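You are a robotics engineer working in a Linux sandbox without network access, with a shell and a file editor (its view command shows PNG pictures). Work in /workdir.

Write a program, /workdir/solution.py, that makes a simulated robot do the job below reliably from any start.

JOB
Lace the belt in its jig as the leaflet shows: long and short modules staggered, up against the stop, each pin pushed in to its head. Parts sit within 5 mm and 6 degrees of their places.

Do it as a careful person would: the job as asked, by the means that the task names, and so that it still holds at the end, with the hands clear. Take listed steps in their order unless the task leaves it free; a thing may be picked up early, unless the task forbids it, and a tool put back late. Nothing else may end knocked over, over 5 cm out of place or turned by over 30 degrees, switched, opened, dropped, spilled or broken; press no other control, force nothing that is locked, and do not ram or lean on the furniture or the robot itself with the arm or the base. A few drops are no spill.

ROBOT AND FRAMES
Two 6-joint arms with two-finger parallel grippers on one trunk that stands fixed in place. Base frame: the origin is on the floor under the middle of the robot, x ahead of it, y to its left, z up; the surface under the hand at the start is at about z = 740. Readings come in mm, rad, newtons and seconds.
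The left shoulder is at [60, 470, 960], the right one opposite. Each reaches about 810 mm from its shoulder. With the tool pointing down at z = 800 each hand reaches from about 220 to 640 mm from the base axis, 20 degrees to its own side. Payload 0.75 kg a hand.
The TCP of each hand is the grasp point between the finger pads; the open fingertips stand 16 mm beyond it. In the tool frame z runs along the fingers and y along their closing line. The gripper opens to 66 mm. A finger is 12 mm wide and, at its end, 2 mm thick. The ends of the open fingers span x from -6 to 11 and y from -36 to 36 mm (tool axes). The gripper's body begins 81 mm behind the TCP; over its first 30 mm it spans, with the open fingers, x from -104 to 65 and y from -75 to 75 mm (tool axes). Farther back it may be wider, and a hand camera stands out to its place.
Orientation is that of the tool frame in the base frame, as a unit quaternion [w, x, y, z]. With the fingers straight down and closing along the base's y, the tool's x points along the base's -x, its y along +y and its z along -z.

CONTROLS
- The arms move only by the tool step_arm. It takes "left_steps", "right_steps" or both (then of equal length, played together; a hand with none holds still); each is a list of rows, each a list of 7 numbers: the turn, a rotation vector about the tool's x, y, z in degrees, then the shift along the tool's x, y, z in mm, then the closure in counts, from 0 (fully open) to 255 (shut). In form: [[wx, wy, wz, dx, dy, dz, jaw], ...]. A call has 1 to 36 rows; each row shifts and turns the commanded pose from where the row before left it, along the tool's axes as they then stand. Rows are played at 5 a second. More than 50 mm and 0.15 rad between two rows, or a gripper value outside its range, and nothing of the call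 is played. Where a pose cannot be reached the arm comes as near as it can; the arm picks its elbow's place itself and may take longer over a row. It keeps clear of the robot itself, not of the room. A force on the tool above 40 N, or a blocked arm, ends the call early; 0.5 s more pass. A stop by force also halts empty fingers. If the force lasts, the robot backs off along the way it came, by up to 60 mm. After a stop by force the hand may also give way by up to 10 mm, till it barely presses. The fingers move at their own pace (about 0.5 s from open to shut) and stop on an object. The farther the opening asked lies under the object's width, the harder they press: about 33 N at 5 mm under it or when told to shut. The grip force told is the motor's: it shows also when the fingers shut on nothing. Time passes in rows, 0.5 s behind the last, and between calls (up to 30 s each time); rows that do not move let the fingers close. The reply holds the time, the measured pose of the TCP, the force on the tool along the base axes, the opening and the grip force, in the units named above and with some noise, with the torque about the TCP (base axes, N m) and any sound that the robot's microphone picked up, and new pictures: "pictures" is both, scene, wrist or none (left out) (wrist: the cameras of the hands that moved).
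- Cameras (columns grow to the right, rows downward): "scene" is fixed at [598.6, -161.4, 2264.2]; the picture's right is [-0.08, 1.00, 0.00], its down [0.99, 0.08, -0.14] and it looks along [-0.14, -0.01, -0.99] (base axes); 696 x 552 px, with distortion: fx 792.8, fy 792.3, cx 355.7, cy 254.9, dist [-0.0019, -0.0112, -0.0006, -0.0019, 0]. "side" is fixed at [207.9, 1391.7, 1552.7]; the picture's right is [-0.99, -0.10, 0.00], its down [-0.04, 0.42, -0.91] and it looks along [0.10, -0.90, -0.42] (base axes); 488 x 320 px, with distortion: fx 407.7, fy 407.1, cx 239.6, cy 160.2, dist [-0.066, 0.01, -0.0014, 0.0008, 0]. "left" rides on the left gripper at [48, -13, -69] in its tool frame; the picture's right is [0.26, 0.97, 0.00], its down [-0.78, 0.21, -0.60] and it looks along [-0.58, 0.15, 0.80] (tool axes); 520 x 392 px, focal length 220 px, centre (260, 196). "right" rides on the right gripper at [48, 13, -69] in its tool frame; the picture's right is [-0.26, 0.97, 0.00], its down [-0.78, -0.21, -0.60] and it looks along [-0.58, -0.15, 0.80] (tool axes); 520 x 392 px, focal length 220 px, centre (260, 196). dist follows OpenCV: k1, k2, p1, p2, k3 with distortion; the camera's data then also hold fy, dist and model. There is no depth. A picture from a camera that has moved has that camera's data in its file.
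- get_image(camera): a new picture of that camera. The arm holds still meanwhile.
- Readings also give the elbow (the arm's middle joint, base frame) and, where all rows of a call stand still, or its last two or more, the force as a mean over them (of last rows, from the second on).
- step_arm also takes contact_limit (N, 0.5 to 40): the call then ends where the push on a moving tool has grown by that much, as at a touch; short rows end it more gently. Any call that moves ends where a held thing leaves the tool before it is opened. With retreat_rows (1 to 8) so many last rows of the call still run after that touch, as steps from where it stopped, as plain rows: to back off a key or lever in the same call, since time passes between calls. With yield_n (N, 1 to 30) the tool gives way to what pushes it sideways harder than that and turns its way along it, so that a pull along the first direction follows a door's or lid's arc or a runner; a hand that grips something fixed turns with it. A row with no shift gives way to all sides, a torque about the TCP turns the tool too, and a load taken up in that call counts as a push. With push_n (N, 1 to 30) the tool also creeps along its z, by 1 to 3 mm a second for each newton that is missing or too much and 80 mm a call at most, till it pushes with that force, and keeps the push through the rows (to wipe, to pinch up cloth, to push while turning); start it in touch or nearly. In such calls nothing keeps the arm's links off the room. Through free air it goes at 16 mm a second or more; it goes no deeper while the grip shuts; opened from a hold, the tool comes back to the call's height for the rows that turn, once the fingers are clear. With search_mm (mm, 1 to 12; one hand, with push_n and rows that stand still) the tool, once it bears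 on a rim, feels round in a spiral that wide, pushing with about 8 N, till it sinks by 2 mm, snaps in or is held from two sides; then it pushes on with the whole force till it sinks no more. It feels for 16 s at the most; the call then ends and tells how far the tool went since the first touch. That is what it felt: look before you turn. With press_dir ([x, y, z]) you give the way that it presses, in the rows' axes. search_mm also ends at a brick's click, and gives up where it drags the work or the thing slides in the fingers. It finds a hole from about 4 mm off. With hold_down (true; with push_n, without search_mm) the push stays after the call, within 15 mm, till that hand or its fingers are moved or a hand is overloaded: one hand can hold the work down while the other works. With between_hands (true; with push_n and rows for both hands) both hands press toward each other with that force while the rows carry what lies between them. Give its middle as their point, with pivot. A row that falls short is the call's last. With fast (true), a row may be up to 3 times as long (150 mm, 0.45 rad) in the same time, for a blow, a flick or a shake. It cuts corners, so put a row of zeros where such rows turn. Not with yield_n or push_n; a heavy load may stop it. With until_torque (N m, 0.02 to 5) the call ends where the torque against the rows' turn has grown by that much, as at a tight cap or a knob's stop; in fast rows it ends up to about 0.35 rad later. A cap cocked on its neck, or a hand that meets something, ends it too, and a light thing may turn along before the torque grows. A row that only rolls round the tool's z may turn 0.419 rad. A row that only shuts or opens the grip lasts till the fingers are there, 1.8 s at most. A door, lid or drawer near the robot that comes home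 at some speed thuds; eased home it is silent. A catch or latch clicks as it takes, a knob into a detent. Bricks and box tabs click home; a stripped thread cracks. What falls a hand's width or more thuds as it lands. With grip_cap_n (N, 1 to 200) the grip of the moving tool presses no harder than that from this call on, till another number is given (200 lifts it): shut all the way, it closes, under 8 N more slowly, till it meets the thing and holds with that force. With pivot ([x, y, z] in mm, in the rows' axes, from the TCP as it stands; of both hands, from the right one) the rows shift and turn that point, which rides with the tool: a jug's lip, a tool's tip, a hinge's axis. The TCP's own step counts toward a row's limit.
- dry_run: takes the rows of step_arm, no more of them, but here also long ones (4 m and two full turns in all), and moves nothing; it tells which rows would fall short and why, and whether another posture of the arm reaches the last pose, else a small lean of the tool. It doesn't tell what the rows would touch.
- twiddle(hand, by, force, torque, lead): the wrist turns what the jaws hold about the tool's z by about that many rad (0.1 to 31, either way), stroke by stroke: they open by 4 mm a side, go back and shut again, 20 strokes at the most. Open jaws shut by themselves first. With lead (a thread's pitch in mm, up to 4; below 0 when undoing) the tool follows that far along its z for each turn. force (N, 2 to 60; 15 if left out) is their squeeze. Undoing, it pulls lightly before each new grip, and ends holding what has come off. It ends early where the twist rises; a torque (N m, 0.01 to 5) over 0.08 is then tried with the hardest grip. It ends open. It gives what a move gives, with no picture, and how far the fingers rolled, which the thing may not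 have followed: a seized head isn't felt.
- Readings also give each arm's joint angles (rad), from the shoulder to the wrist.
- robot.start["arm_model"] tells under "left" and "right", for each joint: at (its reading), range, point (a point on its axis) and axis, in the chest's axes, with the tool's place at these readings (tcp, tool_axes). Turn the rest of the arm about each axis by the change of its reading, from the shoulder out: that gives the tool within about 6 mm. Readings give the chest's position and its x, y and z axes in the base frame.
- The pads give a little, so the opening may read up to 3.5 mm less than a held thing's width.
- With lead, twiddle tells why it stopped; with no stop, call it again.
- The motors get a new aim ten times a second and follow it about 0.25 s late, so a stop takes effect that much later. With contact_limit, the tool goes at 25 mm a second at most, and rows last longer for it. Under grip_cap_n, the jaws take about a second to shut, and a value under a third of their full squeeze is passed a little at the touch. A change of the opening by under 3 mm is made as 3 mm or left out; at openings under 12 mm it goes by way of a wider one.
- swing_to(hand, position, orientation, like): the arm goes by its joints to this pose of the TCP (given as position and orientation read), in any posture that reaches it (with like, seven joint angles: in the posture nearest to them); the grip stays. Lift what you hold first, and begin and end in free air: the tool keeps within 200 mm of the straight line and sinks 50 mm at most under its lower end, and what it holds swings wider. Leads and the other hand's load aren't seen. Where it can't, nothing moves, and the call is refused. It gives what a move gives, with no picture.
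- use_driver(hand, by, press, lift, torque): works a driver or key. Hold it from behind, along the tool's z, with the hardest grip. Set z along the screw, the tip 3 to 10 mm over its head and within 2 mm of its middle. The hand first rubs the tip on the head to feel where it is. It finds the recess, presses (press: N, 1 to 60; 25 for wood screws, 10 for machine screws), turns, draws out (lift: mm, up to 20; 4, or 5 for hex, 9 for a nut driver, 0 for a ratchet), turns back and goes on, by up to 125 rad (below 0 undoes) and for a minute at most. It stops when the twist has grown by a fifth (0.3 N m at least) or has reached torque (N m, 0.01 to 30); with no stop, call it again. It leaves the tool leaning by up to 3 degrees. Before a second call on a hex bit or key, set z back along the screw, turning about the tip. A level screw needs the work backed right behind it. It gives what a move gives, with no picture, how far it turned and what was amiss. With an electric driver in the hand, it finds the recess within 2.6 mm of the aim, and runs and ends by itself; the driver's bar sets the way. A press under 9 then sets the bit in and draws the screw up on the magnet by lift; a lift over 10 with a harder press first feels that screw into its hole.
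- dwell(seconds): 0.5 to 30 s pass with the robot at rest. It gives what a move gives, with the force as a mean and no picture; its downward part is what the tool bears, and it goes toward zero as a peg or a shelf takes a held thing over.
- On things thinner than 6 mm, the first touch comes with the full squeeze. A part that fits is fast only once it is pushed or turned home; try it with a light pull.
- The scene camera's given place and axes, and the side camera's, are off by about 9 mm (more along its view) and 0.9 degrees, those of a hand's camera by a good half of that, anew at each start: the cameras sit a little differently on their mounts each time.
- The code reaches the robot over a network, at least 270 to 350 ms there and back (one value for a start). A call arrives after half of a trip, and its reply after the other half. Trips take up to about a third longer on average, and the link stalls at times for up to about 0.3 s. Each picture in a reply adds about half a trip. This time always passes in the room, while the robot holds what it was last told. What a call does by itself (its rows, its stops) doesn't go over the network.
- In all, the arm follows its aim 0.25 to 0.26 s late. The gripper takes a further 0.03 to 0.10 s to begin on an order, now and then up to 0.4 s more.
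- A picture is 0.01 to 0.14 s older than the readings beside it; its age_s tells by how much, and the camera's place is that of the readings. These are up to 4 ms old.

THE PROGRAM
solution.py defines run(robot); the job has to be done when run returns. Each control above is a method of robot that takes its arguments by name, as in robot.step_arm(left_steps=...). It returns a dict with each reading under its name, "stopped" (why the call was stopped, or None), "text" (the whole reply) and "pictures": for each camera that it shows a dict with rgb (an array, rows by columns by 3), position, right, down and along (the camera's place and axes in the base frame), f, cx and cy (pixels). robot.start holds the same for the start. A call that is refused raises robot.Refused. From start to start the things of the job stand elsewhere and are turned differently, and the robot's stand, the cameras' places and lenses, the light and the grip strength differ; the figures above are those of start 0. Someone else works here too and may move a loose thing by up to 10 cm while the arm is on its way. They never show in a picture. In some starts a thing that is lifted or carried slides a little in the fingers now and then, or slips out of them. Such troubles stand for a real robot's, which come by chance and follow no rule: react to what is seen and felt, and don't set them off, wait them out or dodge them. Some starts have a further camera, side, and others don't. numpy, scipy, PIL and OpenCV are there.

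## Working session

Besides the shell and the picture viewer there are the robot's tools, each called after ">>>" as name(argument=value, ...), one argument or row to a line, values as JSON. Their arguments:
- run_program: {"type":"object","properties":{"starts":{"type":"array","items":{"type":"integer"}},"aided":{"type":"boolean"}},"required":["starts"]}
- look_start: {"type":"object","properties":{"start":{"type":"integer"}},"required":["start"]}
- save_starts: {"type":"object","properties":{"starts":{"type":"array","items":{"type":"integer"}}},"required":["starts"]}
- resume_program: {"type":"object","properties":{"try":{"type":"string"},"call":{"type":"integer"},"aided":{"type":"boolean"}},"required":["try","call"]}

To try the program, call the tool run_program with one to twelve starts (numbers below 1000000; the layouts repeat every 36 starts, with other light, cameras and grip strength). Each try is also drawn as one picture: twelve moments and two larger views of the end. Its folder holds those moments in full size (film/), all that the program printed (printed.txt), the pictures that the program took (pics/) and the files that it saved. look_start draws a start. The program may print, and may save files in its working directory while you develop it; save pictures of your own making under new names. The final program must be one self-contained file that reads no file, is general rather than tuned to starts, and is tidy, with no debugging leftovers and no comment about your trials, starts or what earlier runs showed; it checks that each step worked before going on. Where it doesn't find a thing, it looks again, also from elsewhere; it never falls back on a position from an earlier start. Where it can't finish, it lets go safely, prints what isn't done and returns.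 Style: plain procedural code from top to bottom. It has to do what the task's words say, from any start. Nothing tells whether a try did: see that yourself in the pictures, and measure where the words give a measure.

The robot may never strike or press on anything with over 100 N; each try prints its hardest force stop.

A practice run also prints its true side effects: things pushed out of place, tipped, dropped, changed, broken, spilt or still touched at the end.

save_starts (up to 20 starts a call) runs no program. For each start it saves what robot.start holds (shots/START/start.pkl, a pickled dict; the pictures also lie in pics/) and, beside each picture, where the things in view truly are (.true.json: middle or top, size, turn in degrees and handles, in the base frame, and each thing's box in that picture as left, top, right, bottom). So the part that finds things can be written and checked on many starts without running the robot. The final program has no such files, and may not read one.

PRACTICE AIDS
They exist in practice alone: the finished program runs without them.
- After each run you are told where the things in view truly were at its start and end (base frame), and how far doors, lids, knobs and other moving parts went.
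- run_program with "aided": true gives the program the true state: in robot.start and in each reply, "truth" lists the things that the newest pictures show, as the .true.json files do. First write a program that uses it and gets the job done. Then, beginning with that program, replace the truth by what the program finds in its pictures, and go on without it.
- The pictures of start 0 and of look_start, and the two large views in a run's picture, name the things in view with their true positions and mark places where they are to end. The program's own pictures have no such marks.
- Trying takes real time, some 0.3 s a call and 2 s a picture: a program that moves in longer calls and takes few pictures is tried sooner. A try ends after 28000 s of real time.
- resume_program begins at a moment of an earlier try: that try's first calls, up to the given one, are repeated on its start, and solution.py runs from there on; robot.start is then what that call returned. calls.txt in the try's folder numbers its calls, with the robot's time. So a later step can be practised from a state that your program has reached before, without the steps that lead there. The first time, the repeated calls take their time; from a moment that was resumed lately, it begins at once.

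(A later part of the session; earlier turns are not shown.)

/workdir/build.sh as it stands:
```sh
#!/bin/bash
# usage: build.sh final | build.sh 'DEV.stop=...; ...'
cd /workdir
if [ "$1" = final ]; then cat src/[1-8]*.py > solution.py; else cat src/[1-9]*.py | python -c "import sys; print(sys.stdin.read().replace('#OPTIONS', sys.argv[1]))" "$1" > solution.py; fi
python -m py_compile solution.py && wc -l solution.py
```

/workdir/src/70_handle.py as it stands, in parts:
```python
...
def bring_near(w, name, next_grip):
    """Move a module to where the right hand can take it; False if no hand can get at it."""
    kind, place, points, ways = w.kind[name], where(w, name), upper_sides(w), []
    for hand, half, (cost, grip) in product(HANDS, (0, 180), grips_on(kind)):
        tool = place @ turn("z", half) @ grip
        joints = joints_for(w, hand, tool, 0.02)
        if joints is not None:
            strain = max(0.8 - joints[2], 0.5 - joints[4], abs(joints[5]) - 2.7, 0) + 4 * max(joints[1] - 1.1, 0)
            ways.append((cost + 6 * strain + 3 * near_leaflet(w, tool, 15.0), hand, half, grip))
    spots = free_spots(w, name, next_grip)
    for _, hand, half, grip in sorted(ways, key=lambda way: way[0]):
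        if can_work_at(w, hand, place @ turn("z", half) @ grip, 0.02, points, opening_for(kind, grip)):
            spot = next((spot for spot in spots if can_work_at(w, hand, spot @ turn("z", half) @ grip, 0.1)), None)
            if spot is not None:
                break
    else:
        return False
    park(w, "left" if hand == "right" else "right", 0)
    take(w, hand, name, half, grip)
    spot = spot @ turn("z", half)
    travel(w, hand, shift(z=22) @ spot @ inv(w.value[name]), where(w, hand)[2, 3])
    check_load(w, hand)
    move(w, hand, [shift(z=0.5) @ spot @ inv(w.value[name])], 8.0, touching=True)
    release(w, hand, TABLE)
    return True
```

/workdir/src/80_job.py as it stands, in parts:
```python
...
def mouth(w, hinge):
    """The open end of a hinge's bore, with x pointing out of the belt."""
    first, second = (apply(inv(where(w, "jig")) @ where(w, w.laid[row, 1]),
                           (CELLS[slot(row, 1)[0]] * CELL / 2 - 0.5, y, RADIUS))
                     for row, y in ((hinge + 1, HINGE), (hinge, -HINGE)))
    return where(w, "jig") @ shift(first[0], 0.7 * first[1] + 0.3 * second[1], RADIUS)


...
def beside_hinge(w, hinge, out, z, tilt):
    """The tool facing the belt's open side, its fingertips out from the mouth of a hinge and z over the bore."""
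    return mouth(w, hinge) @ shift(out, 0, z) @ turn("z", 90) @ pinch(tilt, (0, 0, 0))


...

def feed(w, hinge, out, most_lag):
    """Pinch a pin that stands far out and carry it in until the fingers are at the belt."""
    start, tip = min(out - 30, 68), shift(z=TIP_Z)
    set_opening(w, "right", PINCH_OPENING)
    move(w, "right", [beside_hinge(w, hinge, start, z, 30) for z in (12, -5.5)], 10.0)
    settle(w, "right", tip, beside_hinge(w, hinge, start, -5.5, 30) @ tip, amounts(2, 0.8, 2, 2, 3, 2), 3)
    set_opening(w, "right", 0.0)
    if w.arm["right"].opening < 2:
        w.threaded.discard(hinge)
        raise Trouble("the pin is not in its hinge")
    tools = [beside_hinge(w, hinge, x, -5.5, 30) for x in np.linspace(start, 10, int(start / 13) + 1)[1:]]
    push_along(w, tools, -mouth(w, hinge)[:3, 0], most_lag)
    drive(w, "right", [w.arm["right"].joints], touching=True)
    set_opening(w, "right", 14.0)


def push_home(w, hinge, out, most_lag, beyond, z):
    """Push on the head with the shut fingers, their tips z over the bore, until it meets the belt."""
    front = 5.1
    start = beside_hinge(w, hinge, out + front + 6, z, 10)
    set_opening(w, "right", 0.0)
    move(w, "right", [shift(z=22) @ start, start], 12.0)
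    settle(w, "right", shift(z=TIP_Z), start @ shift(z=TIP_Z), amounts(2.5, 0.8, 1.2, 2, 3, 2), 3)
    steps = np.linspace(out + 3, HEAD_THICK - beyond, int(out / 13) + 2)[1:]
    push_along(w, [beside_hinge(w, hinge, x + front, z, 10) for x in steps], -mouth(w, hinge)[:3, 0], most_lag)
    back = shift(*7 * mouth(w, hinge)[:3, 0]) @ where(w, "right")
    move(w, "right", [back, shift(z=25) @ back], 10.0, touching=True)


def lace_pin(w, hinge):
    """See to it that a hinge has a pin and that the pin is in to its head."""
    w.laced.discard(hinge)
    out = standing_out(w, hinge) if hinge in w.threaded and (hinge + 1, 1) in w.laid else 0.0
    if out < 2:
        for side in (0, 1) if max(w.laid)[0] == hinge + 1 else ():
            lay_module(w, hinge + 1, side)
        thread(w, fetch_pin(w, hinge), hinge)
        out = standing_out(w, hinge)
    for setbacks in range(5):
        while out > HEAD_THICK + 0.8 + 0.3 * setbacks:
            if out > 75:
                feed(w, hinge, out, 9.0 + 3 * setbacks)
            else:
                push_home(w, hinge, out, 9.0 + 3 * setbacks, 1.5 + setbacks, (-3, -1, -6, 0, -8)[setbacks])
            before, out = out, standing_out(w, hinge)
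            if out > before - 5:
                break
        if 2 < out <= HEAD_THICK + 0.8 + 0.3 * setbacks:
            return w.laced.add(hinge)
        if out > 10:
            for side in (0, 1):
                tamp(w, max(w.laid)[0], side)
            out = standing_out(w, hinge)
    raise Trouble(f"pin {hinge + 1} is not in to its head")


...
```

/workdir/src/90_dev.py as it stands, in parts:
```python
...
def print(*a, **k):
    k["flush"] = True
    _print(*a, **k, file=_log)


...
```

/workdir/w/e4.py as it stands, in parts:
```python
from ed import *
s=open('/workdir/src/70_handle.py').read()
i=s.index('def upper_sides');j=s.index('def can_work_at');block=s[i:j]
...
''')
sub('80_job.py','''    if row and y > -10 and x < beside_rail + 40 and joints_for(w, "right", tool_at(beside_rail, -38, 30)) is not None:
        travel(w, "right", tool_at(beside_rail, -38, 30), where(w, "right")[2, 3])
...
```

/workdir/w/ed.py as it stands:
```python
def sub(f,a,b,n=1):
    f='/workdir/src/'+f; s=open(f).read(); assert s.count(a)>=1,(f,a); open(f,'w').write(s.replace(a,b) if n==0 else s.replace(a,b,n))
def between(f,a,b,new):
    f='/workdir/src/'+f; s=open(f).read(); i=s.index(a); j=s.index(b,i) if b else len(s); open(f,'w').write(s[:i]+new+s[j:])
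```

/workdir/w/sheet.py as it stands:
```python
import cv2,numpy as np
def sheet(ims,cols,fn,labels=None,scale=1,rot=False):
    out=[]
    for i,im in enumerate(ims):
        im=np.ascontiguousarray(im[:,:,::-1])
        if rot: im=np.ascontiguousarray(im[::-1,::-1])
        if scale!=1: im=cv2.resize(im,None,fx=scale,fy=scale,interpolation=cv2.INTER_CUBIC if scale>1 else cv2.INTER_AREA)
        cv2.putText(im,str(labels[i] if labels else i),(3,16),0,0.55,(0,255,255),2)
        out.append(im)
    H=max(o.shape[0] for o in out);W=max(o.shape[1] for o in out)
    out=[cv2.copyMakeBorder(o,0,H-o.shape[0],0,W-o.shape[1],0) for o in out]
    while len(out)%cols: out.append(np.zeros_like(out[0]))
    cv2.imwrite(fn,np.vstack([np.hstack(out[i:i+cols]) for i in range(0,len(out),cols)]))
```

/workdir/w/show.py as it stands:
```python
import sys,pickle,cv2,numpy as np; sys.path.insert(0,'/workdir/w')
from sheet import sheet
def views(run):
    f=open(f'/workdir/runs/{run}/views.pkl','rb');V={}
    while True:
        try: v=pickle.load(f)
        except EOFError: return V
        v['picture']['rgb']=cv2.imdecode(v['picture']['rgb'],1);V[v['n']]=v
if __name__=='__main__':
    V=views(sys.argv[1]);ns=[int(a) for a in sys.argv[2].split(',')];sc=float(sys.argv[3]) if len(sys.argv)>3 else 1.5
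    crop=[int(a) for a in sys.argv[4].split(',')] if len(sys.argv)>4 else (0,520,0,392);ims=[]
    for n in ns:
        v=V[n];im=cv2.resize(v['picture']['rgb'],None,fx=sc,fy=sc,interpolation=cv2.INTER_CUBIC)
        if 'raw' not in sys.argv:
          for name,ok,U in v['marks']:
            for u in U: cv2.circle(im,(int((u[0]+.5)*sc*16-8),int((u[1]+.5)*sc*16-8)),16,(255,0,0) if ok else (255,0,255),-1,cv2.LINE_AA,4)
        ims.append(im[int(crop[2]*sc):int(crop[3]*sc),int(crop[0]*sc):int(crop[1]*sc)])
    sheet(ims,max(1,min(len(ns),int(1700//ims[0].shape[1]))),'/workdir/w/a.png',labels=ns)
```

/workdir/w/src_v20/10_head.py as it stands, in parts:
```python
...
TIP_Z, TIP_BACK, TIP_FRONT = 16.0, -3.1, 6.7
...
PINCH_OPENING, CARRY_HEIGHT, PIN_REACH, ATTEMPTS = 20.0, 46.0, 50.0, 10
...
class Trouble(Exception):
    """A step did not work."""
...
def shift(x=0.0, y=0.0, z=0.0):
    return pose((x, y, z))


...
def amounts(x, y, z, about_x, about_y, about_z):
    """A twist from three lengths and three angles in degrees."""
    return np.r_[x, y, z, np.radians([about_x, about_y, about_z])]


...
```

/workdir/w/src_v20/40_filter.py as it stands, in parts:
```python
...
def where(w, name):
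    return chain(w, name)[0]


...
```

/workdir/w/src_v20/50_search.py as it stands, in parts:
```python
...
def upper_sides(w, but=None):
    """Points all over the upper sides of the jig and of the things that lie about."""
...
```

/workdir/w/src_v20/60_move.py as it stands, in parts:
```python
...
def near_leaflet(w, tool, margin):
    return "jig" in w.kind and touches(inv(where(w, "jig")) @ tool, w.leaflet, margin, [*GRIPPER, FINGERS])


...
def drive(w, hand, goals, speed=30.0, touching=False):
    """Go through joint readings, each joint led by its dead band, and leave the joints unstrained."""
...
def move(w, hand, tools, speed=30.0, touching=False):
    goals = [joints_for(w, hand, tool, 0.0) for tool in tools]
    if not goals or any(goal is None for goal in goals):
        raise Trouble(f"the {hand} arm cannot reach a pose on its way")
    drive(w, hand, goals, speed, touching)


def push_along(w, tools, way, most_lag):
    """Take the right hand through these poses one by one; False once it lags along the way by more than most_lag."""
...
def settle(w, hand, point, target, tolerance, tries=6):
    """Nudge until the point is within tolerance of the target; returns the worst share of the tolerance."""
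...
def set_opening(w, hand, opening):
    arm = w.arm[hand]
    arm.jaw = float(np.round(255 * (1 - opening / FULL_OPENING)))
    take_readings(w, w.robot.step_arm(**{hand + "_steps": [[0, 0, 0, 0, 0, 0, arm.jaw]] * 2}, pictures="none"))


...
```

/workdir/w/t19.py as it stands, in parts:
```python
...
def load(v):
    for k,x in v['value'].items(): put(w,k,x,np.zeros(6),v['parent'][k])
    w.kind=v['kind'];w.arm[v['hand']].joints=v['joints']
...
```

>>> resume_program(
  try="029_start17",
  call=532,
  aided=true,
)

```text
start 17: the program ran to its end; ended at 1586 s after 138 calls; force stops 0; side effects: none; picture: runs/035_start17/film.png
truly, at the start (base frame, mm): long belt module middle [346.0, 143.0, 747.0], turned -112.0 degrees; short belt module middle [288.0, 44.0, 747.0], turned 82.0 degrees; long belt module middle [256.0, -89.0, 747.0], turned -105.0 degrees; short belt module middle [507.0, 238.0, 747.0], turned 168.0 degrees; hinge pin middle [409.0, -669.0, 759.0], turned -68.0 degrees; long belt module middle [384.0, 2.0, 747.0], turned -91.0 degrees; short belt module middle [375.0, -113.0, 747.0], turned -79.0 degrees; hinge pin middle [445.0, -654.0, 759.0], turned -68.0 degrees; long belt module middle [505.0, 110.0, 747.0], turned -86.0 degrees; short belt module middle [457.0, 15.0, 747.0], turned -86.0 degrees; hinge pin middle [480.0, -639.0, 759.0], turned -68.0 degrees; long belt module middle [479.0, -87.0, 747.0], turned 88.0 degrees; short belt module middle [607.0, -109.0, 747.0], turned 19.0 degrees; hinge pin middle [515.0, -625.0, 759.0], turned -68.0 degrees
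truly, at the end (base frame, mm): long belt module middle [391.0, -299.0, 765.0], turned -90.0 degrees; short belt module middle [466.0, -224.0, 765.0], turned -90.0 degrees; long belt module middle [504.0, -249.0, 765.0], turned 90.0 degrees; short belt module middle [391.0, -224.0, 765.0], turned 90.0 degrees; hinge pin middle [373.0, -276.0, 764.0], turned -90.0 degrees; long belt module middle [429.0, -249.0, 765.0], turned -90.0 degrees; short belt module middle [504.0, -324.0, 765.0], turned 90.0 degrees; hinge pin middle [410.0, -276.0, 764.0], turned -90.0 degrees; long belt module middle [354.0, -249.0, 765.0], turned -90.0 degrees; short belt module middle [429.0, -324.0, 765.0], turned -90.0 degrees; hinge pin middle [448.0, -277.0, 764.0], turned -90.0 degrees; long belt module middle [467.0, -299.0, 765.0], turned 90.0 degrees; short belt module middle [354.0, -324.0, 765.0], turned -89.0 degrees; hinge pin middle [485.0, -277.0, 764.0], turned -90.0 degrees; pin rest middle [459.0, -644.0, 750.0], turned -67.0 degrees; belt leaflet middle [766.0, -366.0, 873.0], turned -87.0 degrees
NOTES
  0
OUTS {3: [104.2, 51.4, 3.8, 3.6], 0: [4.6], 1: [4.2], 2: [5.2, 3.8]}
END calls 670 pics 168 real 264s cpu 10s laid 10 laced 4 zero [ 11.4  -1.3   2.4 -64.1  -9.5 -54.2] [ 20.7  28.1 -48.3 -62.6  18.  -27.9]
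```

```bash
cd /workdir && head -30 runs/035_start17/log.txt | cut -c1-220
```

```text
== lay (4, 0) call 532 t=0 cpu=0
   belt 0L[-1.   0.4 -0.1] 0R[-1.5  0.3 -0.1] 1L[-0.9  0.8 -0.1] 1R[-1.5  0.9 -0. ] 2L[-1.3  1.3 -0.2] 2R[-1.7  1.4 -0.2] 3L[-0.9  2.1 -0.1] 3R[-1.3  2.  -0. ] 4L[-0.8  2.7 -0.1]
== lay (4, 1) call 532 t=0 cpu=0
  take right short 1 [703.4 -94.6 740. ] -160 half 180 tip [-23.4  -7.3   4. ] tilt 41 close -90
  look 135 c538 r locate/approach short 1 at [703.4 -94.8 740. ] -160.2 slope -0.0 o=65.5 | s1=95
  look 136 c540 r locate/approach short 1 at [703.3 -94.8 740. ] -160.1 slope -0.0 o=65.5 | s1=99
  look 137 c542 r locate/approach short 1 at [703.3 -94.8 740. ] -160.1 slope -0.0 o=65.5 | s1=100
  look 138 c546 r check_load/take short 1 in jig [-112.6  170.1   24.5    0.2    0.8  110. ] hand [14.1 -7.1 34.7] o=36.4 | s1=98
  look 139 c549 r check_load/bring_near short 1 in jig [-105.4    6.2    3.3   -0.3    0.3   59.9] hand [14.  -7.1 34.8] o=36.4 | s1=100
  look 140 c553 r locate/release short 1 at [541.7 -99.  740. ] -30.2 slope 0.0 o=45.4 | s1=98
  take right short 1 [541.7 -99.  740. ] -30 half 0 tip [  6.2 -21.3   3.5] tilt 10 close 0
  look 141 c559 r locate/approach short 1 at [ 542.  -100.4  740. ] -30.2 slope 0.0 o=20.2 | s1=99 jig=100 s3=56 l2=91 s4!36 l5=85
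  look 142 c561 r locate/approach short 1 at [ 542.2 -100.6  740. ] -30.2 slope 0.0 o=20.2 | s1=100 jig=100 s3=59 l1=96 l2=86 l5=86 s5=51 l3=77
  look 143 c563 r locate/approach short 1 at [ 542.2 -100.8  740. ] -30.3 slope -0.0 o=20.2 | s1=98 jig=100 s3=61 l1=96 l2=95 l5=87
  look 144 c568 r check_load/take short 1 in jig [-104.     8.9   24.1   -1.    -0.2   60.3] hand [20.2 -6.2 23.6] o=10.4 | s1=94 s3=57 l2=87 l3=88
  look 145 c572 r check_load/slide_in short 1 in jig [ 128.8 -222.8   30.5    0.3   -0.2    0.1] hand [20.2 -6.2 23.6] o=10.4 | s1=95 jig=100 l4=97
  look 146 c574 r check_load/slide_in short 1 in jig [ 126.4 -199.1    2.4    0.1   -0.3    0.3] hand [20.2 -6.2 23.6] o=10.4 | s1=100 jig=100 l3=93 l4=96
  look 147 c579 r check_load/slide_in short 1 in jig [ 124.  -175.8    0.5   -0.2    0.    -0.1] hand [20.3 -6.2 23.5] o=10.4 | s1=98 l3=95 l4=94
  look 148 c583 r locate/release short 1 at [ 355.4 -330.5  758. ] -90.6 slope -0.0 o=19.4 | s1=90 jig=100 l3=94 l4=95 l2=92 s4=86
   belt 0L[-0.9  0.2 -0. ] 0R[-1.5  0.3 -0.1] 1L[-0.9  0.9 -0.1] 1R[-1.5  0.8 -0. ] 2L[-1.1  1.6 -0.3] 2R[-1.6  1.4 -0.2] 3L[-1.1  2.1  0.1] 3R[-0.1  2.   0. ] 4L[-1.1  2.6 -0.2] 4R[-0.   1.9 -0.2]
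== pin (3,) call 583 t=0 cpu=6
== lay (4, 0) call 583 t=0 cpu=6
   belt 0L[-0.9  0.2 -0. ] 0R[-1.5  0.3 -0.1] 1L[-0.9  0.9 -0.1] 1R[-1.5  0.8 -0. ] 2L[-1.1  1.6 -0.3] 2R[-1.6  1.4 -0.2] 3L[-1.1  2.1  0.1] 3R[-0.1  2.   0. ] 4L[-1.1  2.6 -0.2] 4R[-0.   1.9 -0.2]
== lay (4, 1) call 583 t=0 cpu=6
   belt 0L[-0.9  0.2 -0. ] 0R[-1.5  0.3 -0.1] 1L[-0.9  0.9 -0.1] 1R[-1.5  0.8 -0. ] 2L[-1.1  1.6 -0.3] 2R[-1.6  1.4 -0.2] 3L[-1.1  2.1  0.1] 3R[-0.1  2.   0. ] 4L[-1.1  2.6 -0.2] 4R[-0.   1.9 -0.2]
  look 149 c587 r locate/size_up pin 1 at [ 408.1 -675.9  756.4] -67.7 slope 0.3 o=65.9 | p1=100
  width pin 1 -1 5.25
  width pin 1 1 9.0
  look 150 c589 r locate/size_up pin 1 at [ 408.  -675.9  756.6] -67.6 slope -0.1 o=65.9 | p1=100
  width pin 1 -1 5.25
```

View /workdir/runs/035_start17/film.png

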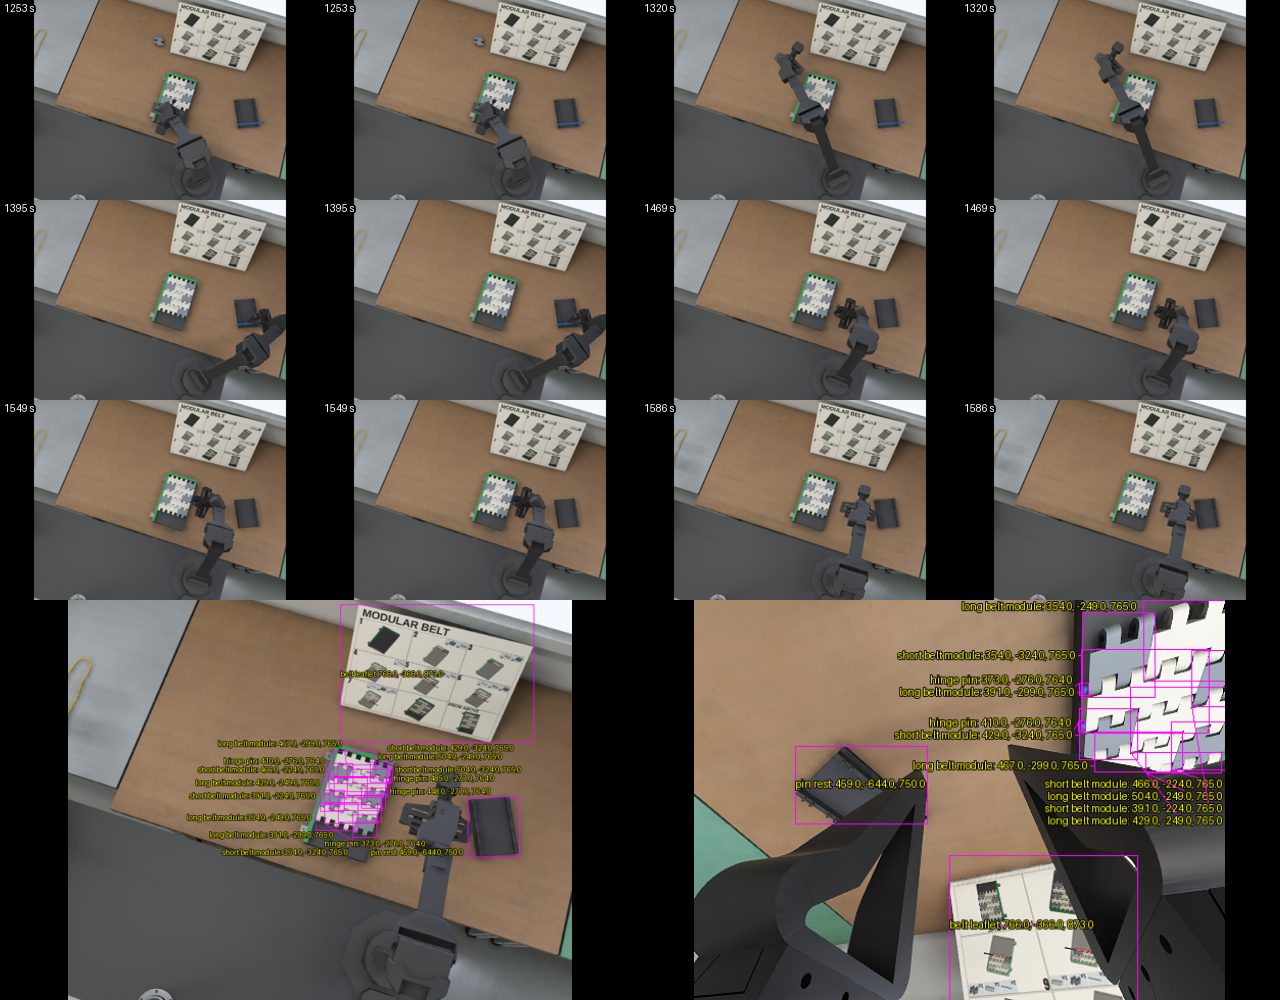

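```bash
cd /workdir/w && python - <<'EOF'
from ed import *
f='70_handle.py'
sub(f,'''    kind, place, points, ways = w.kind[name], where(w, name), upper_sides(w), []
''','''    kind, place, points, ways = w.kind[name], where(w, name), upper_sides(w), []
    chance = np.random.default_rng(w.missed[name])
''')
sub(f,'''            ways.append((cost + 6 * strain + 3 * near_leaflet(w, tool, 15.0), hand, half, grip))
''','''            variety = 0.5 * w.missed[name] * chance.random()
            ways.append((cost + 6 * strain + 3 * near_leaflet(w, tool, 15.0) + variety, hand, half, grip))
''')
EOF
cd /workdir && ls runs/029_start110/ | tr '\n' ' '; cp runs/029_start110/state_717.pkl w/s.pkl; ./build.sh 'DEV.resume="/workdir/w/s.pkl"'
```

```text
calls.txt film film.png log.txt moves.pkl pics printed.txt solution.py state_151.pkl state_19.pkl state_208.pkl state_273.pkl state_323.pkl state_370.pkl state_43.pkl state_442.pkl state_491.pkl state_544.pkl state_611.pkl state_66.pkl state_664.pkl state_717.pkl state_75.pkl state_875.pkl state_94.pkl state_98.pkl state_980.pkl state_983.pkl state_986.pkl state_989.pkl state_992.pkl views.pkl 1941 solution.py
```

>>> resume_program(
  try="029_start110",
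  call=717,
  aided=true,
)

```text
start 110: the program ran to its end; ended at 2272 s after 206 calls; force stops 0; side effects: none; picture: runs/036_start110/film.png
truly, at the start (base frame, mm): long belt module middle [267.0, 236.0, 747.0], turned -80.0 degrees; short belt module middle [277.0, 133.0, 747.0], turned -85.0 degrees; long belt module middle [244.0, 11.0, 747.0], turned -93.0 degrees; short belt module middle [376.0, 274.0, 747.0], turned 104.0 degrees; hinge pin middle [335.0, -368.0, 759.0], turned -128.0 degrees; long belt module middle [386.0, 82.0, 747.0], turned -86.0 degrees; short belt module middle [335.0, -42.0, 747.0], turned -44.0 degrees; hinge pin middle [365.0, -392.0, 759.0], turned -128.0 degrees; long belt module middle [573.0, 253.0, 747.0], turned 114.0 degrees; short belt module middle [460.0, 23.0, 747.0], turned -98.0 degrees; hinge pin middle [395.0, -415.0, 759.0], turned -128.0 degrees; long belt module middle [547.0, -1.0, 747.0], turned -107.0 degrees; short belt module middle [634.0, 132.0, 747.0], turned -88.0 degrees; hinge pin middle [425.0, -439.0, 759.0], turned -128.0 degrees
truly, at the end (base frame, mm): long belt module middle [391.0, -199.0, 765.0], turned -90.0 degrees; short belt module middle [466.0, -124.0, 765.0], turned -90.0 degrees; long belt module middle [504.0, -149.0, 765.0], turned 90.0 degrees; short belt module middle [429.0, -224.0, 765.0], turned 90.0 degrees; hinge pin middle [372.0, -176.0, 764.0], turned -89.0 degrees; long belt module middle [466.0, -199.0, 765.0], turned -90.0 degrees; short belt module middle [504.0, -224.0, 765.0], turned 90.0 degrees; hinge pin middle [410.0, -176.0, 764.0], turned -90.0 degrees; long belt module middle [352.0, -149.0, 765.0], turned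 90.0 degrees; short belt module middle [353.0, -224.0, 765.0], turned -88.0 degrees; hinge pin middle [448.0, -177.0, 764.0], turned -90.0 degrees; long belt module middle [429.0, -149.0, 765.0], turned 90.0 degrees; short belt module middle [390.0, -124.0, 765.0], turned -90.0 degrees; hinge pin middle [485.0, -177.0, 764.0], turned -90.0 degrees; pin rest middle [428.0, -326.0, 750.0], turned -105.0 degrees
NOTES
  c763 LAG 33.5 to go
  c788 LAG 25.2 to go
  c797 LAG 24.9 to go
  c801 tamp (4, 0) [-0.   0.2  0.4 -0.1  0.1  0.7]
  c811 tamp (4, 1) [ 0.1  0.1  0.1 -0.1  0.2  0.6]
  c828 LAG 26.0 to go
  c832 tamp (4, 0) [-0.1  0.1  0.3 -0.1  0.1  0.3]
  c840 tamp (4, 1) [ 0.   0.6  0.1 -0.1  0.1 -0.1]
  c858 LAG 26.8 to go
  c862 tamp (4, 0) [-0.2 -0.1  0.2 -0.1  0.1  0.5]
  c871 tamp (4, 1) [ 0.1  0.6  0.  -0.1  0.1  0.4]
  c892 LAG 22.7 to go
  12
OUTS {3: [109.4, 85.0, 75.0, 26.6, 26.6, 26.6, 26.4, 26.4, 26.2, 26.2, 4.2, 4.4], 0: [4.4], 1: [4.4], 2: [4.8, 4.0]}
END calls 923 pics 215 real 425s cpu 9s laid 10 laced 4 zero [-16.7   0.9  -4.7  22.   -1.8 -18.9] [  2.1   2.1  -5.5  -3.9 -33.2 -58.3]
```

```bash
cd /workdir && grep -n -v "width" runs/036_start110/log.txt | sed -n 1,90p | cut -c1-200; cat w/p13.py
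```

```text
1:== lay (4, 0) call 717 t=0 cpu=1
2:   belt 0L[-0.6  0.3  0.2] 0R[-1.5  0.4 -0. ] 1L[-0.7  0.3  0.6] 1R[-1.5  0.8  0.1] 2L[-0.5  1.1  0. ] 2R[-1.5  1.4  0.3] 3L[-0.6  1.5  0.3] 3R[-0.7  1.9  0. ] 4L[-0.8  1.7 -0. ] 4R[-1.4  2.5 -0.1]
3:== lay (4, 1) call 717 t=0 cpu=1
4:   belt 0L[-0.6  0.3  0.2] 0R[-1.5  0.4 -0. ] 1L[-0.7  0.3  0.6] 1R[-1.5  0.8  0.1] 2L[-0.5  1.1  0. ] 2R[-1.5  1.4  0.3] 3L[-0.6  1.5  0.3] 3R[-0.7  1.9  0. ] 4L[-0.8  1.7 -0. ] 4R[-1.4  2.5 -0.1]
5:== pin (3,) call 717 t=0 cpu=1
6:== lay (4, 0) call 717 t=0 cpu=1
7:   belt 0L[-0.6  0.3  0.2] 0R[-1.5  0.4 -0. ] 1L[-0.7  0.3  0.6] 1R[-1.5  0.8  0.1] 2L[-0.5  1.1  0. ] 2R[-1.5  1.4  0.3] 3L[-0.6  1.5  0.3] 3R[-0.7  1.9  0. ] 4L[-0.8  1.7 -0. ] 4R[-1.4  2.5 -0.1]
8:== lay (4, 1) call 717 t=0 cpu=1
9:   belt 0L[-0.6  0.3  0.2] 0R[-1.5  0.4 -0. ] 1L[-0.7  0.3  0.6] 1R[-1.5  0.8  0.1] 2L[-0.5  1.1  0. ] 2R[-1.5  1.4  0.3] 3L[-0.6  1.5  0.3] 3R[-0.7  1.9  0. ] 4L[-0.8  1.7 -0. ] 4R[-1.4  2.5 -0.1]
10:  look 177 c721 r locate/size_up pin 1 at [ 338.  -370.8  759. ] -128.5 slope -1.6 o=65.9 | p1=100 s2=93 jig=100
13:  look 178 c723 r locate/size_up pin 1 at [ 338.3 -370.2  758.6] -128.8 slope -0.2 o=65.9 | p1=100 jig=100 s2=78 l2=100
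16:  take right pin 1 [ 338.3 -370.2  758.6] -129 half 0 tip [-24.4  -0.   -6.4] tilt 30 close 90
17:  look 179 c727 r locate/approach pin 1 at [ 338.2 -370.4  758.8] -128.9 slope -0.2 o=20.3 | p1=100 s2=90 jig=100
18:  look 180 c729 r locate/approach pin 1 at [ 338.2 -370.4  758.8] -128.9 slope -0.2 o=20.3 | p1=100 jig=100
19:  look 181 c735 r check_load/take pin 1 in jig [ 207.7 -146.4   47.2   -0.7   -0.2  -38.3] hand [-16.9  -0.   -1.8] o=4.6 | p1=100 jig=100 s2=96
20:  look 182 c737 r check_load/thread pin 1 in jig [ 160.6 -160.3   28.3   -0.7   -1.2    0.1] hand [-16.8  -0.   -1.8] o=4.6 | p1=100 jig=95 s2=85
21:  look 183 c739 r check_load/thread pin 1 in jig [ 155.7 -154.4    7.3    0.3   -1.6   -0.1] hand [-16.7  -0.   -1.8] o=4.6 | p1=100 jig=93
22:  look 184 c745 r check_load/thread pin 1 in jig [ 153.  -156.1    6.7    0.    -1.9   -0. ] hand [-16.6  -0.   -1.8] o=4.6 | p1=100 jig=93
23:  look 185 c748 r thread/lace_pin pin 1 in jig [ 130.  -156.6    5.8   -0.2   -1.3   -0.1] hand [-16.6  -0.   -1.8] o=4.6 | jig=95 s2=64 l2=54
24:  look 186 c754 r standing_out/g  o=40.6 | jig=90 s2=90 s4=100 l2=100 l4=100 l5=97
25:  out 3 109.4
26:  LAG 33.5 to go
27:  look 187 c768 r standing_out/g  o=40.6 | jig=88 s2=91 s4=97 l2=98 l5=96
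28:  out 3 85.0
29:  look 188 c781 r standing_out/g  o=40.6 | jig=87 s2=90 s4=98 l2=98 l4=100 l5=97
30:  out 3 75.0
31:  LAG 25.2 to go
32:  look 189 c792 r standing_out/g  o=40.0 | jig=88 s2=90 s4=95 l2=100 l4=100 l5=100
33:  out 3 26.6
34:  LAG 24.9 to go
35:  look 190 c801 r standing_out/g  o=40.0 | jig=86 s2=90 s4=98 l2=100 l4=96 l5=97
36:  out 3 26.6
37:  tamp (4, 0) [-0.   0.2  0.4 -0.1  0.1  0.7]
38:  look 191 c805 r tamp/g  o=20.0 | jig=100 l5=100 s2=94 s5=100
39:  look 192 c811 r tamp/g  o=20.0 | jig=100 l5=100 s2=98 s5=97
40:  tamp (4, 1) [ 0.1  0.1  0.1 -0.1  0.2  0.6]
41:  look 193 c814 r tamp/g  o=20.0 | jig=100 s2=92 l2=100 l5=97
42:  look 194 c818 r tamp/g  o=20.0 | jig=94 s2=91 l2=100 l5=97
43:  look 195 c822 r standing_out/g  o=40.0 | jig=86 s2=92 s4=90 l2=100 l4=91 l5=97
44:  out 3 26.6
45:  LAG 26.0 to go
46:  look 196 c832 r standing_out/g  o=40.0 | jig=88 s2=92 s4=97 l2=100 l4=100 l5=95
47:  out 3 26.4
48:  tamp (4, 0) [-0.1  0.1  0.3 -0.1  0.1  0.3]
49:  look 197 c836 r tamp/g  o=20.0 | jig=100 l5=100 s2=98 s5=100
50:  look 198 c840 r tamp/g  o=20.0 | jig=100 l5=100 s2=100 s5=97
51:  tamp (4, 1) [ 0.   0.6  0.1 -0.1  0.1 -0.1]
52:  look 199 c843 r tamp/g  o=20.0 | jig=100 s2=90 l2=97 l5=97
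53:  look 200 c848 r tamp/g  o=20.0 | jig=94 s2=95 l2=98 l5=95
54:  look 201 c852 r standing_out/g  o=40.0 | jig=82 s2=96 s4=94 l2=98 l4=96 l5=100
55:  out 3 26.4
56:  LAG 26.8 to go
57:  look 202 c862 r standing_out/g  o=40.0 | jig=86 s2=95 s4=96 l2=98 l4=100 l5=95
58:  out 3 26.2
59:  tamp (4, 0) [-0.2 -0.1  0.2 -0.1  0.1  0.5]
60:  look 203 c866 r tamp/g  o=20.0 | jig=100 l5=100 s2=96 s5=100
61:  look 204 c871 r tamp/g  o=20.0 | jig=100 l5=100 s2=98 s5=96
62:  tamp (4, 1) [ 0.1  0.6  0.  -0.1  0.1  0.4]
63:  look 205 c874 r tamp/g  o=20.0 | s2=100 jig=100 l2=94 l5=94
64:  look 206 c879 r tamp/g  o=20.0 | jig=94 s2=95 l2=100 l5=96
65:  look 207 c883 r standing_out/g  o=40.0 | jig=91 s2=98 s4=90 l2=100 l4=100 l5=98
66:  out 3 26.2
67:  LAG 22.7 to go
68:  look 208 c896 r standing_out/g  o=40.0 | jig=86 s2=95 s4=94 l2=97 l4=96 l5=100
69:  out 3 4.2
70:   belt 0L[-0.6  0.3  0.2] 0R[-1.5  0.4 -0. ] 1L[-0.7  0.3  0.6] 1R[-1.6  0.8 -0. ] 2L[-0.5  1.1  0. ] 2R[-1.6  1.5  0.1] 3L[-0.8  1.9 -0.1] 3R[-1.8  2.   0.2] 4L[-1.2  1.5  0.3] 4R[-1.6  2.2  1.3]
71:== pin (0,) call 896 t=0 cpu=7
72:  look 209 c899 r standing_out/g  o=40.0 | jig=87 s1=91 l4=99 s4=92 l1=74 l2=97 l3=93 s2=95
73:  out 0 4.4
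74:   belt 0L[-1.   0.1  0.1] 0R[-1.6  0.3  0.1] 1L[-0.7  0.3  0.6] 1R[-1.6  0.8  0.1] 2L[-0.7  1.2  0.1] 2R[-1.6  1.5  0.1] 3L[-0.8  1.9 -0.1] 3R[-1.6  1.9  0.3] 4L[-1.1  1.4  0.3] 4R[-1.4  2.1  1.3]
75:== pin (1,) call 899 t=0 cpu=7
76:  look 210 c902 r standing_out/g  o=40.0 | jig=93 s4=95 s1=96 l4=98 l2=99 l3=92 s2=95 l5=97
77:  out 1 4.4
78:   belt 0L[-1.   0.1  0.1] 0R[-1.6  0.3  0.1] 1L[-0.7  0.3  0.6] 1R[-1.7  0.8  0. ] 2L[-1.   1.3  0.2] 2R[-1.7  1.4  0.2] 3L[-0.8  1.9 -0.1] 3R[-1.7  1.9  0.3] 4L[-1.1  1.4  0.4] 4R[-1.5  2.1  1.4]
79:== pin (2,) call 902 t=0 cpu=8
80:  look 211 c905 r standing_out/g  o=40.0 | jig=82 s4=83 l2=97 l4=100 s2=97 s1=100 l3=81 l5=96
81:  out 2 4.8
82:  look 212 c913 r standing_out/g  o=40.0 | jig=81 s4=88 l2=98 l4=97 s2=98 s1=100 l3=90 l5=97
83:  out 2 4.0
84:   belt 0L[-1.   0.1  0.1] 0R[-1.6  0.3  0. ] 1L[-0.7  0.3  0.6] 1R[-1.7  0.9  0. ] 2L[-1.1  1.6 -0.2] 2R[-1.7  1.5  0.1] 3L[-0.8  1.9 -0.1] 3R[-1.8  1.8  0.3] 4L[-1.1  1.3  0.4] 4R[-1.5  2.1  1.4]
85:== pin (3,) call 913 t=0 cpu=8
86:  look 213 c916 r standing_out/g  o=40.0 | jig=86 s2=96 s4=95 l2=99 l4=100 l5=97
87:  out 3 4.4
88:   belt 0L[-1.   0.1  0.1] 0R[-1.6  0.3  0. ] 1L[-0.7  0.3  0.6] 1R[-1.7  0.9  0. ] 2L[-1.1  1.6 -0.2] 2R[-1.7  1.5  0.2] 3L[-0.8  1.9 -0.1] 3R[-1.8  1.8  0.3] 4L[-1.2  1.2  0.5] 4R[-1.6  2.   1.4]
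89:== close () call 916 t=0 cpu=8
90:  look 214 c919 r close_up/g  o=40.0 | jig=100 l1=99 l4=97 s1=98 s3=83 l3=100 l2=98 s5=77 l5=100
91:  look 215 c921 r close_up/g  o=40.0 | jig=90 s1=85 l4=97 s4=85 l1=94 l3=94 l2=98 s3=85 s2=90 l5=100
92:   belt 0L[-1.1  0.3 -0. ] 0R[-1.6  0.2 -0. ] 1L[-1.1  0.9  0.1] 1R[-1.7  0.8  0. ] 2L[-1.1  1.5 -0. ] 2R[-1.6  1.4  0.2] 3L[-1.1  0.8  0.3] 3R[-1.7  1.8  0.3] 4L[-1.1  1.2  0.4] 4R[-1.5  2.   1.4]
93:The belt is laced and up against the stop.
import sys,pickle,re; import numpy as np
np.set_printoptions(precision=1,suppress=True,linewidth=200)
for run in sys.argv[1:]:
    M=pickle.load(open(f'runs/{run}/moves.pkl','rb'));P=open(f'runs/{run}/printed.txt').read()
    for c in re.findall(r'c(\d+) LAG',P):
        for m in M:
            if int(c)-1<=m[0]<=int(c): print(run,m[0],'miss',(m[4]-m[3][-1])*1e3,'F',m[8])
```

View /workdir/runs/036_start110/film.png

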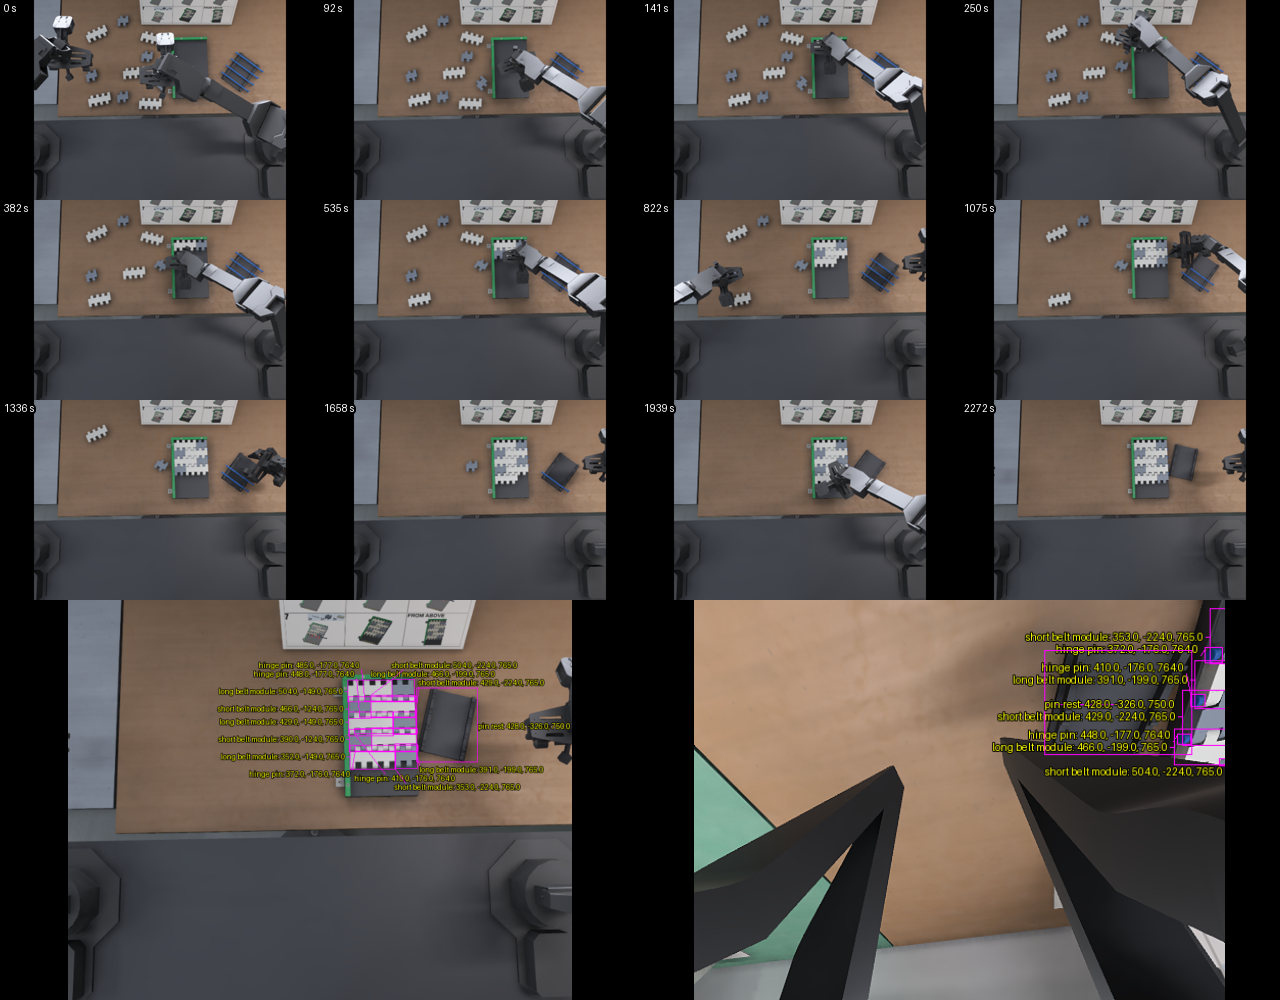

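```bash
cd /workdir && python - <<'EOF'
import pickle, numpy as np
np.set_printoptions(precision=1,suppress=True,linewidth=200)
M=pickle.load(open('runs/036_start110/moves.pkl','rb'))
for m in M:
    if 755<=m[0]<=800 or 824<=m[0]<=829 or 854<=m[0]<=859 or 885<=m[0]<=894: print(m[0],'miss',(m[4]-m[3][-1])*1e3,'F',m[8],m[6],m[7])
EOF
python w/show.py 036_start110 186,187,188,189,201,208 1 
```

```text
756 miss [-6.6 -7.5 -1.2 -3.   8.4  5. ] F [-3.4, -2.6, 7.0] False 10.0
757 miss [-7.8 -5.  -3.3 -2.9 11.5  7. ] F [-2.8, -1.9, 9.9] False 6.0
758 miss [-8.1 -4.5 -0.7  6.7  7.4 -3.3] F [-3.0, -0.3, 12.3] False 6.0
759 miss [-2.1 -8.6 -0.9  1.2  1.5 -0.5] F [-3.3, -3.4, 12.2] False 6.0
761 miss [-24.3  -0.5   0.2  -8.7   9.9  -5.9] F [-3.2, -7.5, 13.0] True 4.0
762 miss [-24.6   1.    0.9  -7.9   2.6 -10.5] F [-2.8, -7.8, 11.9] True 4.0
763 miss [-27.5  -0.1   6.7  -4.9  -4.8 -12.6] F [-3.3, -8.1, 11.5] True 4.0
764 miss [ 5.3 -0.2 -1.  -1.1  0.3 -0.5] F [-1.7, 0.5, 4.8] True 30.0
766 miss [-1.6 12.2  5.2 -8.1 -7.4 -0. ] F [-1.3, -0.3, -0.7] False 30.0
770 miss [ 5.1 -1.2 -3.3 -0.9 -7.1  3.2] F [1.0, 1.2, 0.9] False 10.0
771 miss [ 1.1  0.6  0.1  1.9 -4.2  0.3] F [-0.2, 0.0, -0.7] False 6.0
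773 miss [-6.  -1.   2.3  5.5 -3.8 -5.2] F [0.4, 0.7, 0.4] True 4.0
774 miss [-10.4  -2.    5.3   6.8  -6.4  -7.4] F [-0.7, -2.8, 4.4] True 4.0
775 miss [-20.7  -2.6   8.4   8.7  -3.3  -8.7] F [-0.3, -4.3, 4.5] True 4.0
776 miss [-2.6 -0.1  4.9  4.7  0.3 -3.9] F [-1.9, -0.2, -0.6] True 4.0
777 miss [ -0.    0.2   1.   11.5  -5.2 -12. ] F [0.2, 0.7, -0.2] True 30.0
779 miss [ 1.7  5.  10.7  0.   0.9 -2.3] F [-0.7, -0.7, -0.3] False 30.0
783 miss [-2.  -0.1  1.3 -2.2  1.7  2.7] F [0.6, 0.3, -0.9] False 12.0
784 miss [ 0.2  0.3  6.2  2.4 -1.6 -0.9] F [-1.2, -0.3, 0.5] True 4.0
785 miss [-2.   1.8  3.5  7.2 -6.5 -7.8] F [0.0, 0.6, 0.5] True 4.0
786 miss [ 1.1 -2.3  6.   9.1  0.7 -7. ] F [0.5, -0.2, -0.2] True 4.0
787 miss [ -6.5  -0.7   7.7   5.1   1.7 -10.4] F [-0.2, -0.5, -0.1] True 4.0
788 miss [-29.3   1.4  11.2  -8.5   3.9  -5.4] F [0.4, -7.5, 0.4] True 4.0
789 miss [  0.8  -3.2   5.8   8.8  -1.6 -10.6] F [0.6, 0.5, -1.8] True 10.0
790 miss [ -0.2   1.    3.2  10.1  -1.  -14.6] F [0.5, 0.7, -0.7] False 30.0
795 miss [-1.  -0.2  2.   0.1  0.5  0.8] F [0.3, 1.4, 0.1] False 12.0
796 miss [-18.   -2.8   6.3  -8.3   5.5  -4.2] F [-1.5, -3.6, -0.1] True 4.0
797 miss [-38.1   2.    9.1 -17.1  -0.4   5.4] F [0.1, -9.2, 0.5] True 4.0
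798 miss [ 0.8  2.8  2.2 -1.9 -4.9  1.2] F [0.8, 0.7, -0.2] True 10.0
799 miss [ 0.2  0.8 -0.  -7.9  2.5  4. ] F [-0.7, -0.7, -0.9] False 30.0
825 miss [-4.   1.2 -3.1  5.6  1.2 -4.6] F [0.9, 0.6, -0.1] False 12.0
826 miss [-0.5  0.1 -0.7 -4.7  1.6  4.8] F [0.0, 0.6, 0.4] False 6.0
827 miss [-21.1   1.3   1.6  -6.7   0.7  -4. ] F [-0.6, -4.1, -0.3] True 4.0
828 miss [-42.5   0.5  12.   -5.5   2.9  -6.5] F [-0.6, -8.8, -0.2] True 4.0
829 miss [-3.7  1.3  4.4  1.2 -7.1 -2. ] F [-0.2, 0.0, -0.6] True 10.0
855 miss [-4.6  0.6 -0.5  3.5 -5.2  0. ] F [-1.2, -0.2, 0.8] False 12.0
856 miss [-0.5  0.7 -0.4  2.9 -0.7  2.2] F [-0.3, 0.4, -0.9] False 6.0
857 miss [-24.6   1.4   1.6   3.5   7.5 -16.4] F [-0.7, -4.6, -0.1] True 4.0
858 miss [-44.   -0.8  10.2  -9.6   4.7  -9.1] F [-1.2, -9.4, 1.0] True 4.0
859 miss [ -5.4  -0.5   2.5   4.   -1.6 -11.4] F [-0.5, 0.6, -0.1] True 10.0
886 miss [ 1.7  0.8 -8.4 -3.8  2.4  6.9] F [0.3, 0.5, 0.3] False 12.0
887 miss [ 0.3 -0.8 -0.1 -0.5 -4.7  2.6] F [0.7, 0.5, -1.0] False 6.0
888 miss [ 0.9 -0.2  0.2  0.2 -5.5  1.7] F [0.8, 0.8, -1.1] False 6.0
889 miss [ 0.1 -0.1  0.2  2.6 -4.6 -1. ] F [1.1, 0.1, -0.8] False 6.0
890 miss [-17.9   1.1   5.9  -9.9   4.7  -3. ] F [-0.4, -6.5, -0.1] True 4.0
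891 miss [-39.   -0.5  14.6 -16.2   7.   -0. ] F [-1.3, -9.8, 0.6] True 4.0
892 miss [-53.6   3.9  12.2 -23.    6.8  -4.5] F [0.8, -10.1, 0.6] True 4.0
893 miss [ 6.3  0.8  6.1 -0.   1.9  1.5] F [-0.7, -0.1, -0.4] True 10.0
894 miss [ 7.7 -3.   0.  -7.3  1.8  6.3] F [0.1, 0.5, -0.3] False 30.0
```

View /workdir/w/a.png

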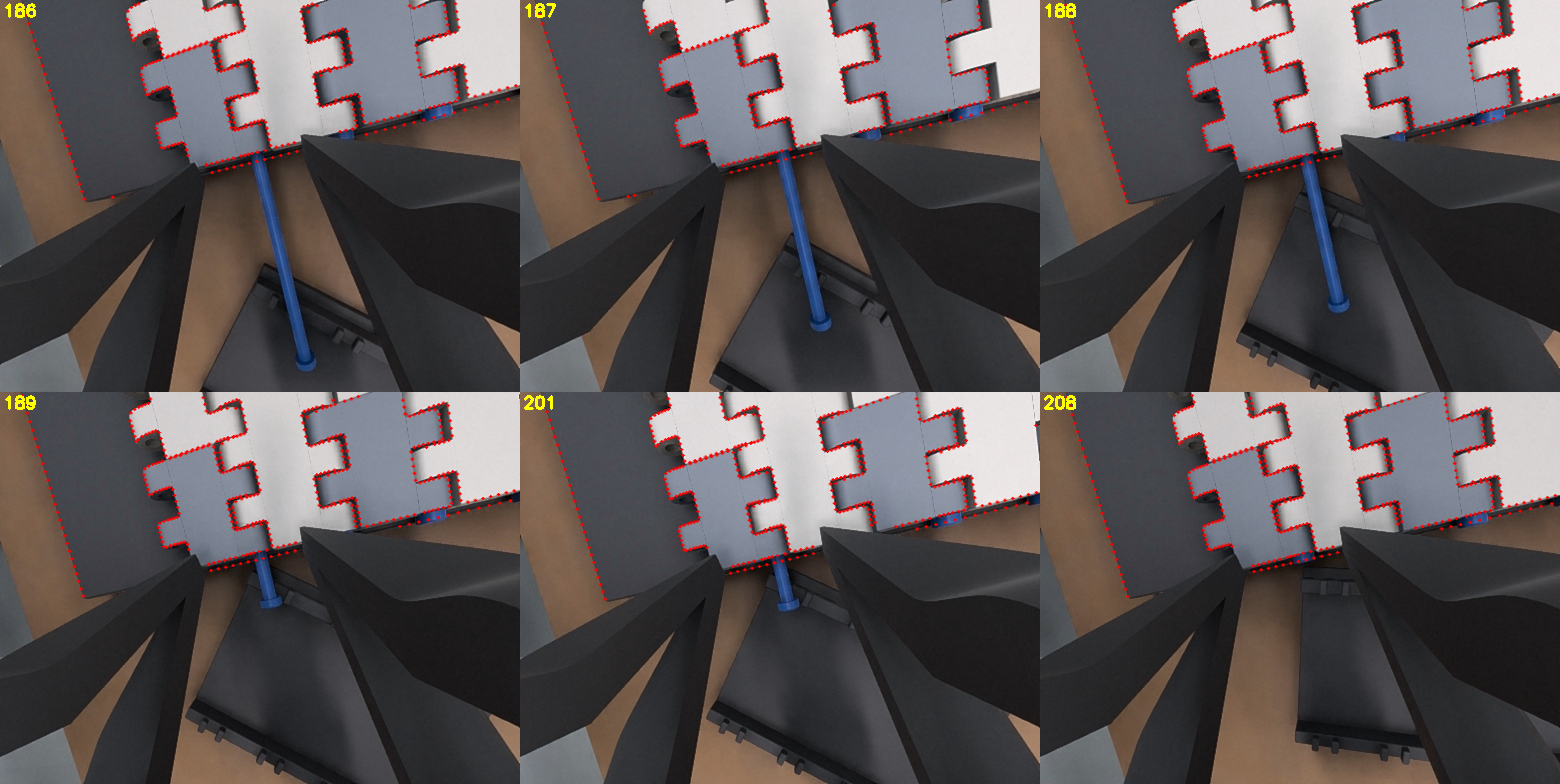

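```bash
cd /workdir/w && python - <<'EOF'
from ed import *
f='80_job.py'
between(f,'def feed','def push_home','''def feed(w, hinge, out, most_lag):
    """Pinch a pin that stands out and carry it in, a little lifted, until the fingers are at the belt."""
    start, tip = min(out - 2, 68), shift(z=TIP_Z)
    set_opening(w, "right", PINCH_OPENING)
    move(w, "right", [beside_hinge(w, hinge, start, z, 10) for z in (12, -4)], 10.0)
    settle(w, "right", tip, beside_hinge(w, hinge, start, -4, 10) @ tip, amounts(2, 0.8, 1, 2, 3, 2), 3)
    set_opening(w, "right", 0.0)
    if w.arm["right"].opening < 2:
        w.threaded.discard(hinge)
        raise Trouble("the pin is not in its hinge")
    tools = [beside_hinge(w, hinge, x, -2.3, 10) for x in np.linspace(start, 9, int(start / 13) + 2)]
    push_along(w, tools, -mouth(w, hinge)[:3, 0], most_lag)
    drive(w, "right", [w.arm["right"].joints], touching=True)
    set_opening(w, "right", w.arm["right"].opening + 9)


''')
sub(f,'''            if out > 75:
''','''            if out > (17 if setbacks % 2 else 75):
''')
EOF
cd /workdir && ./build.sh 'DEV.resume="/workdir/w/s.pkl"'
```

```text
1941 solution.py
```

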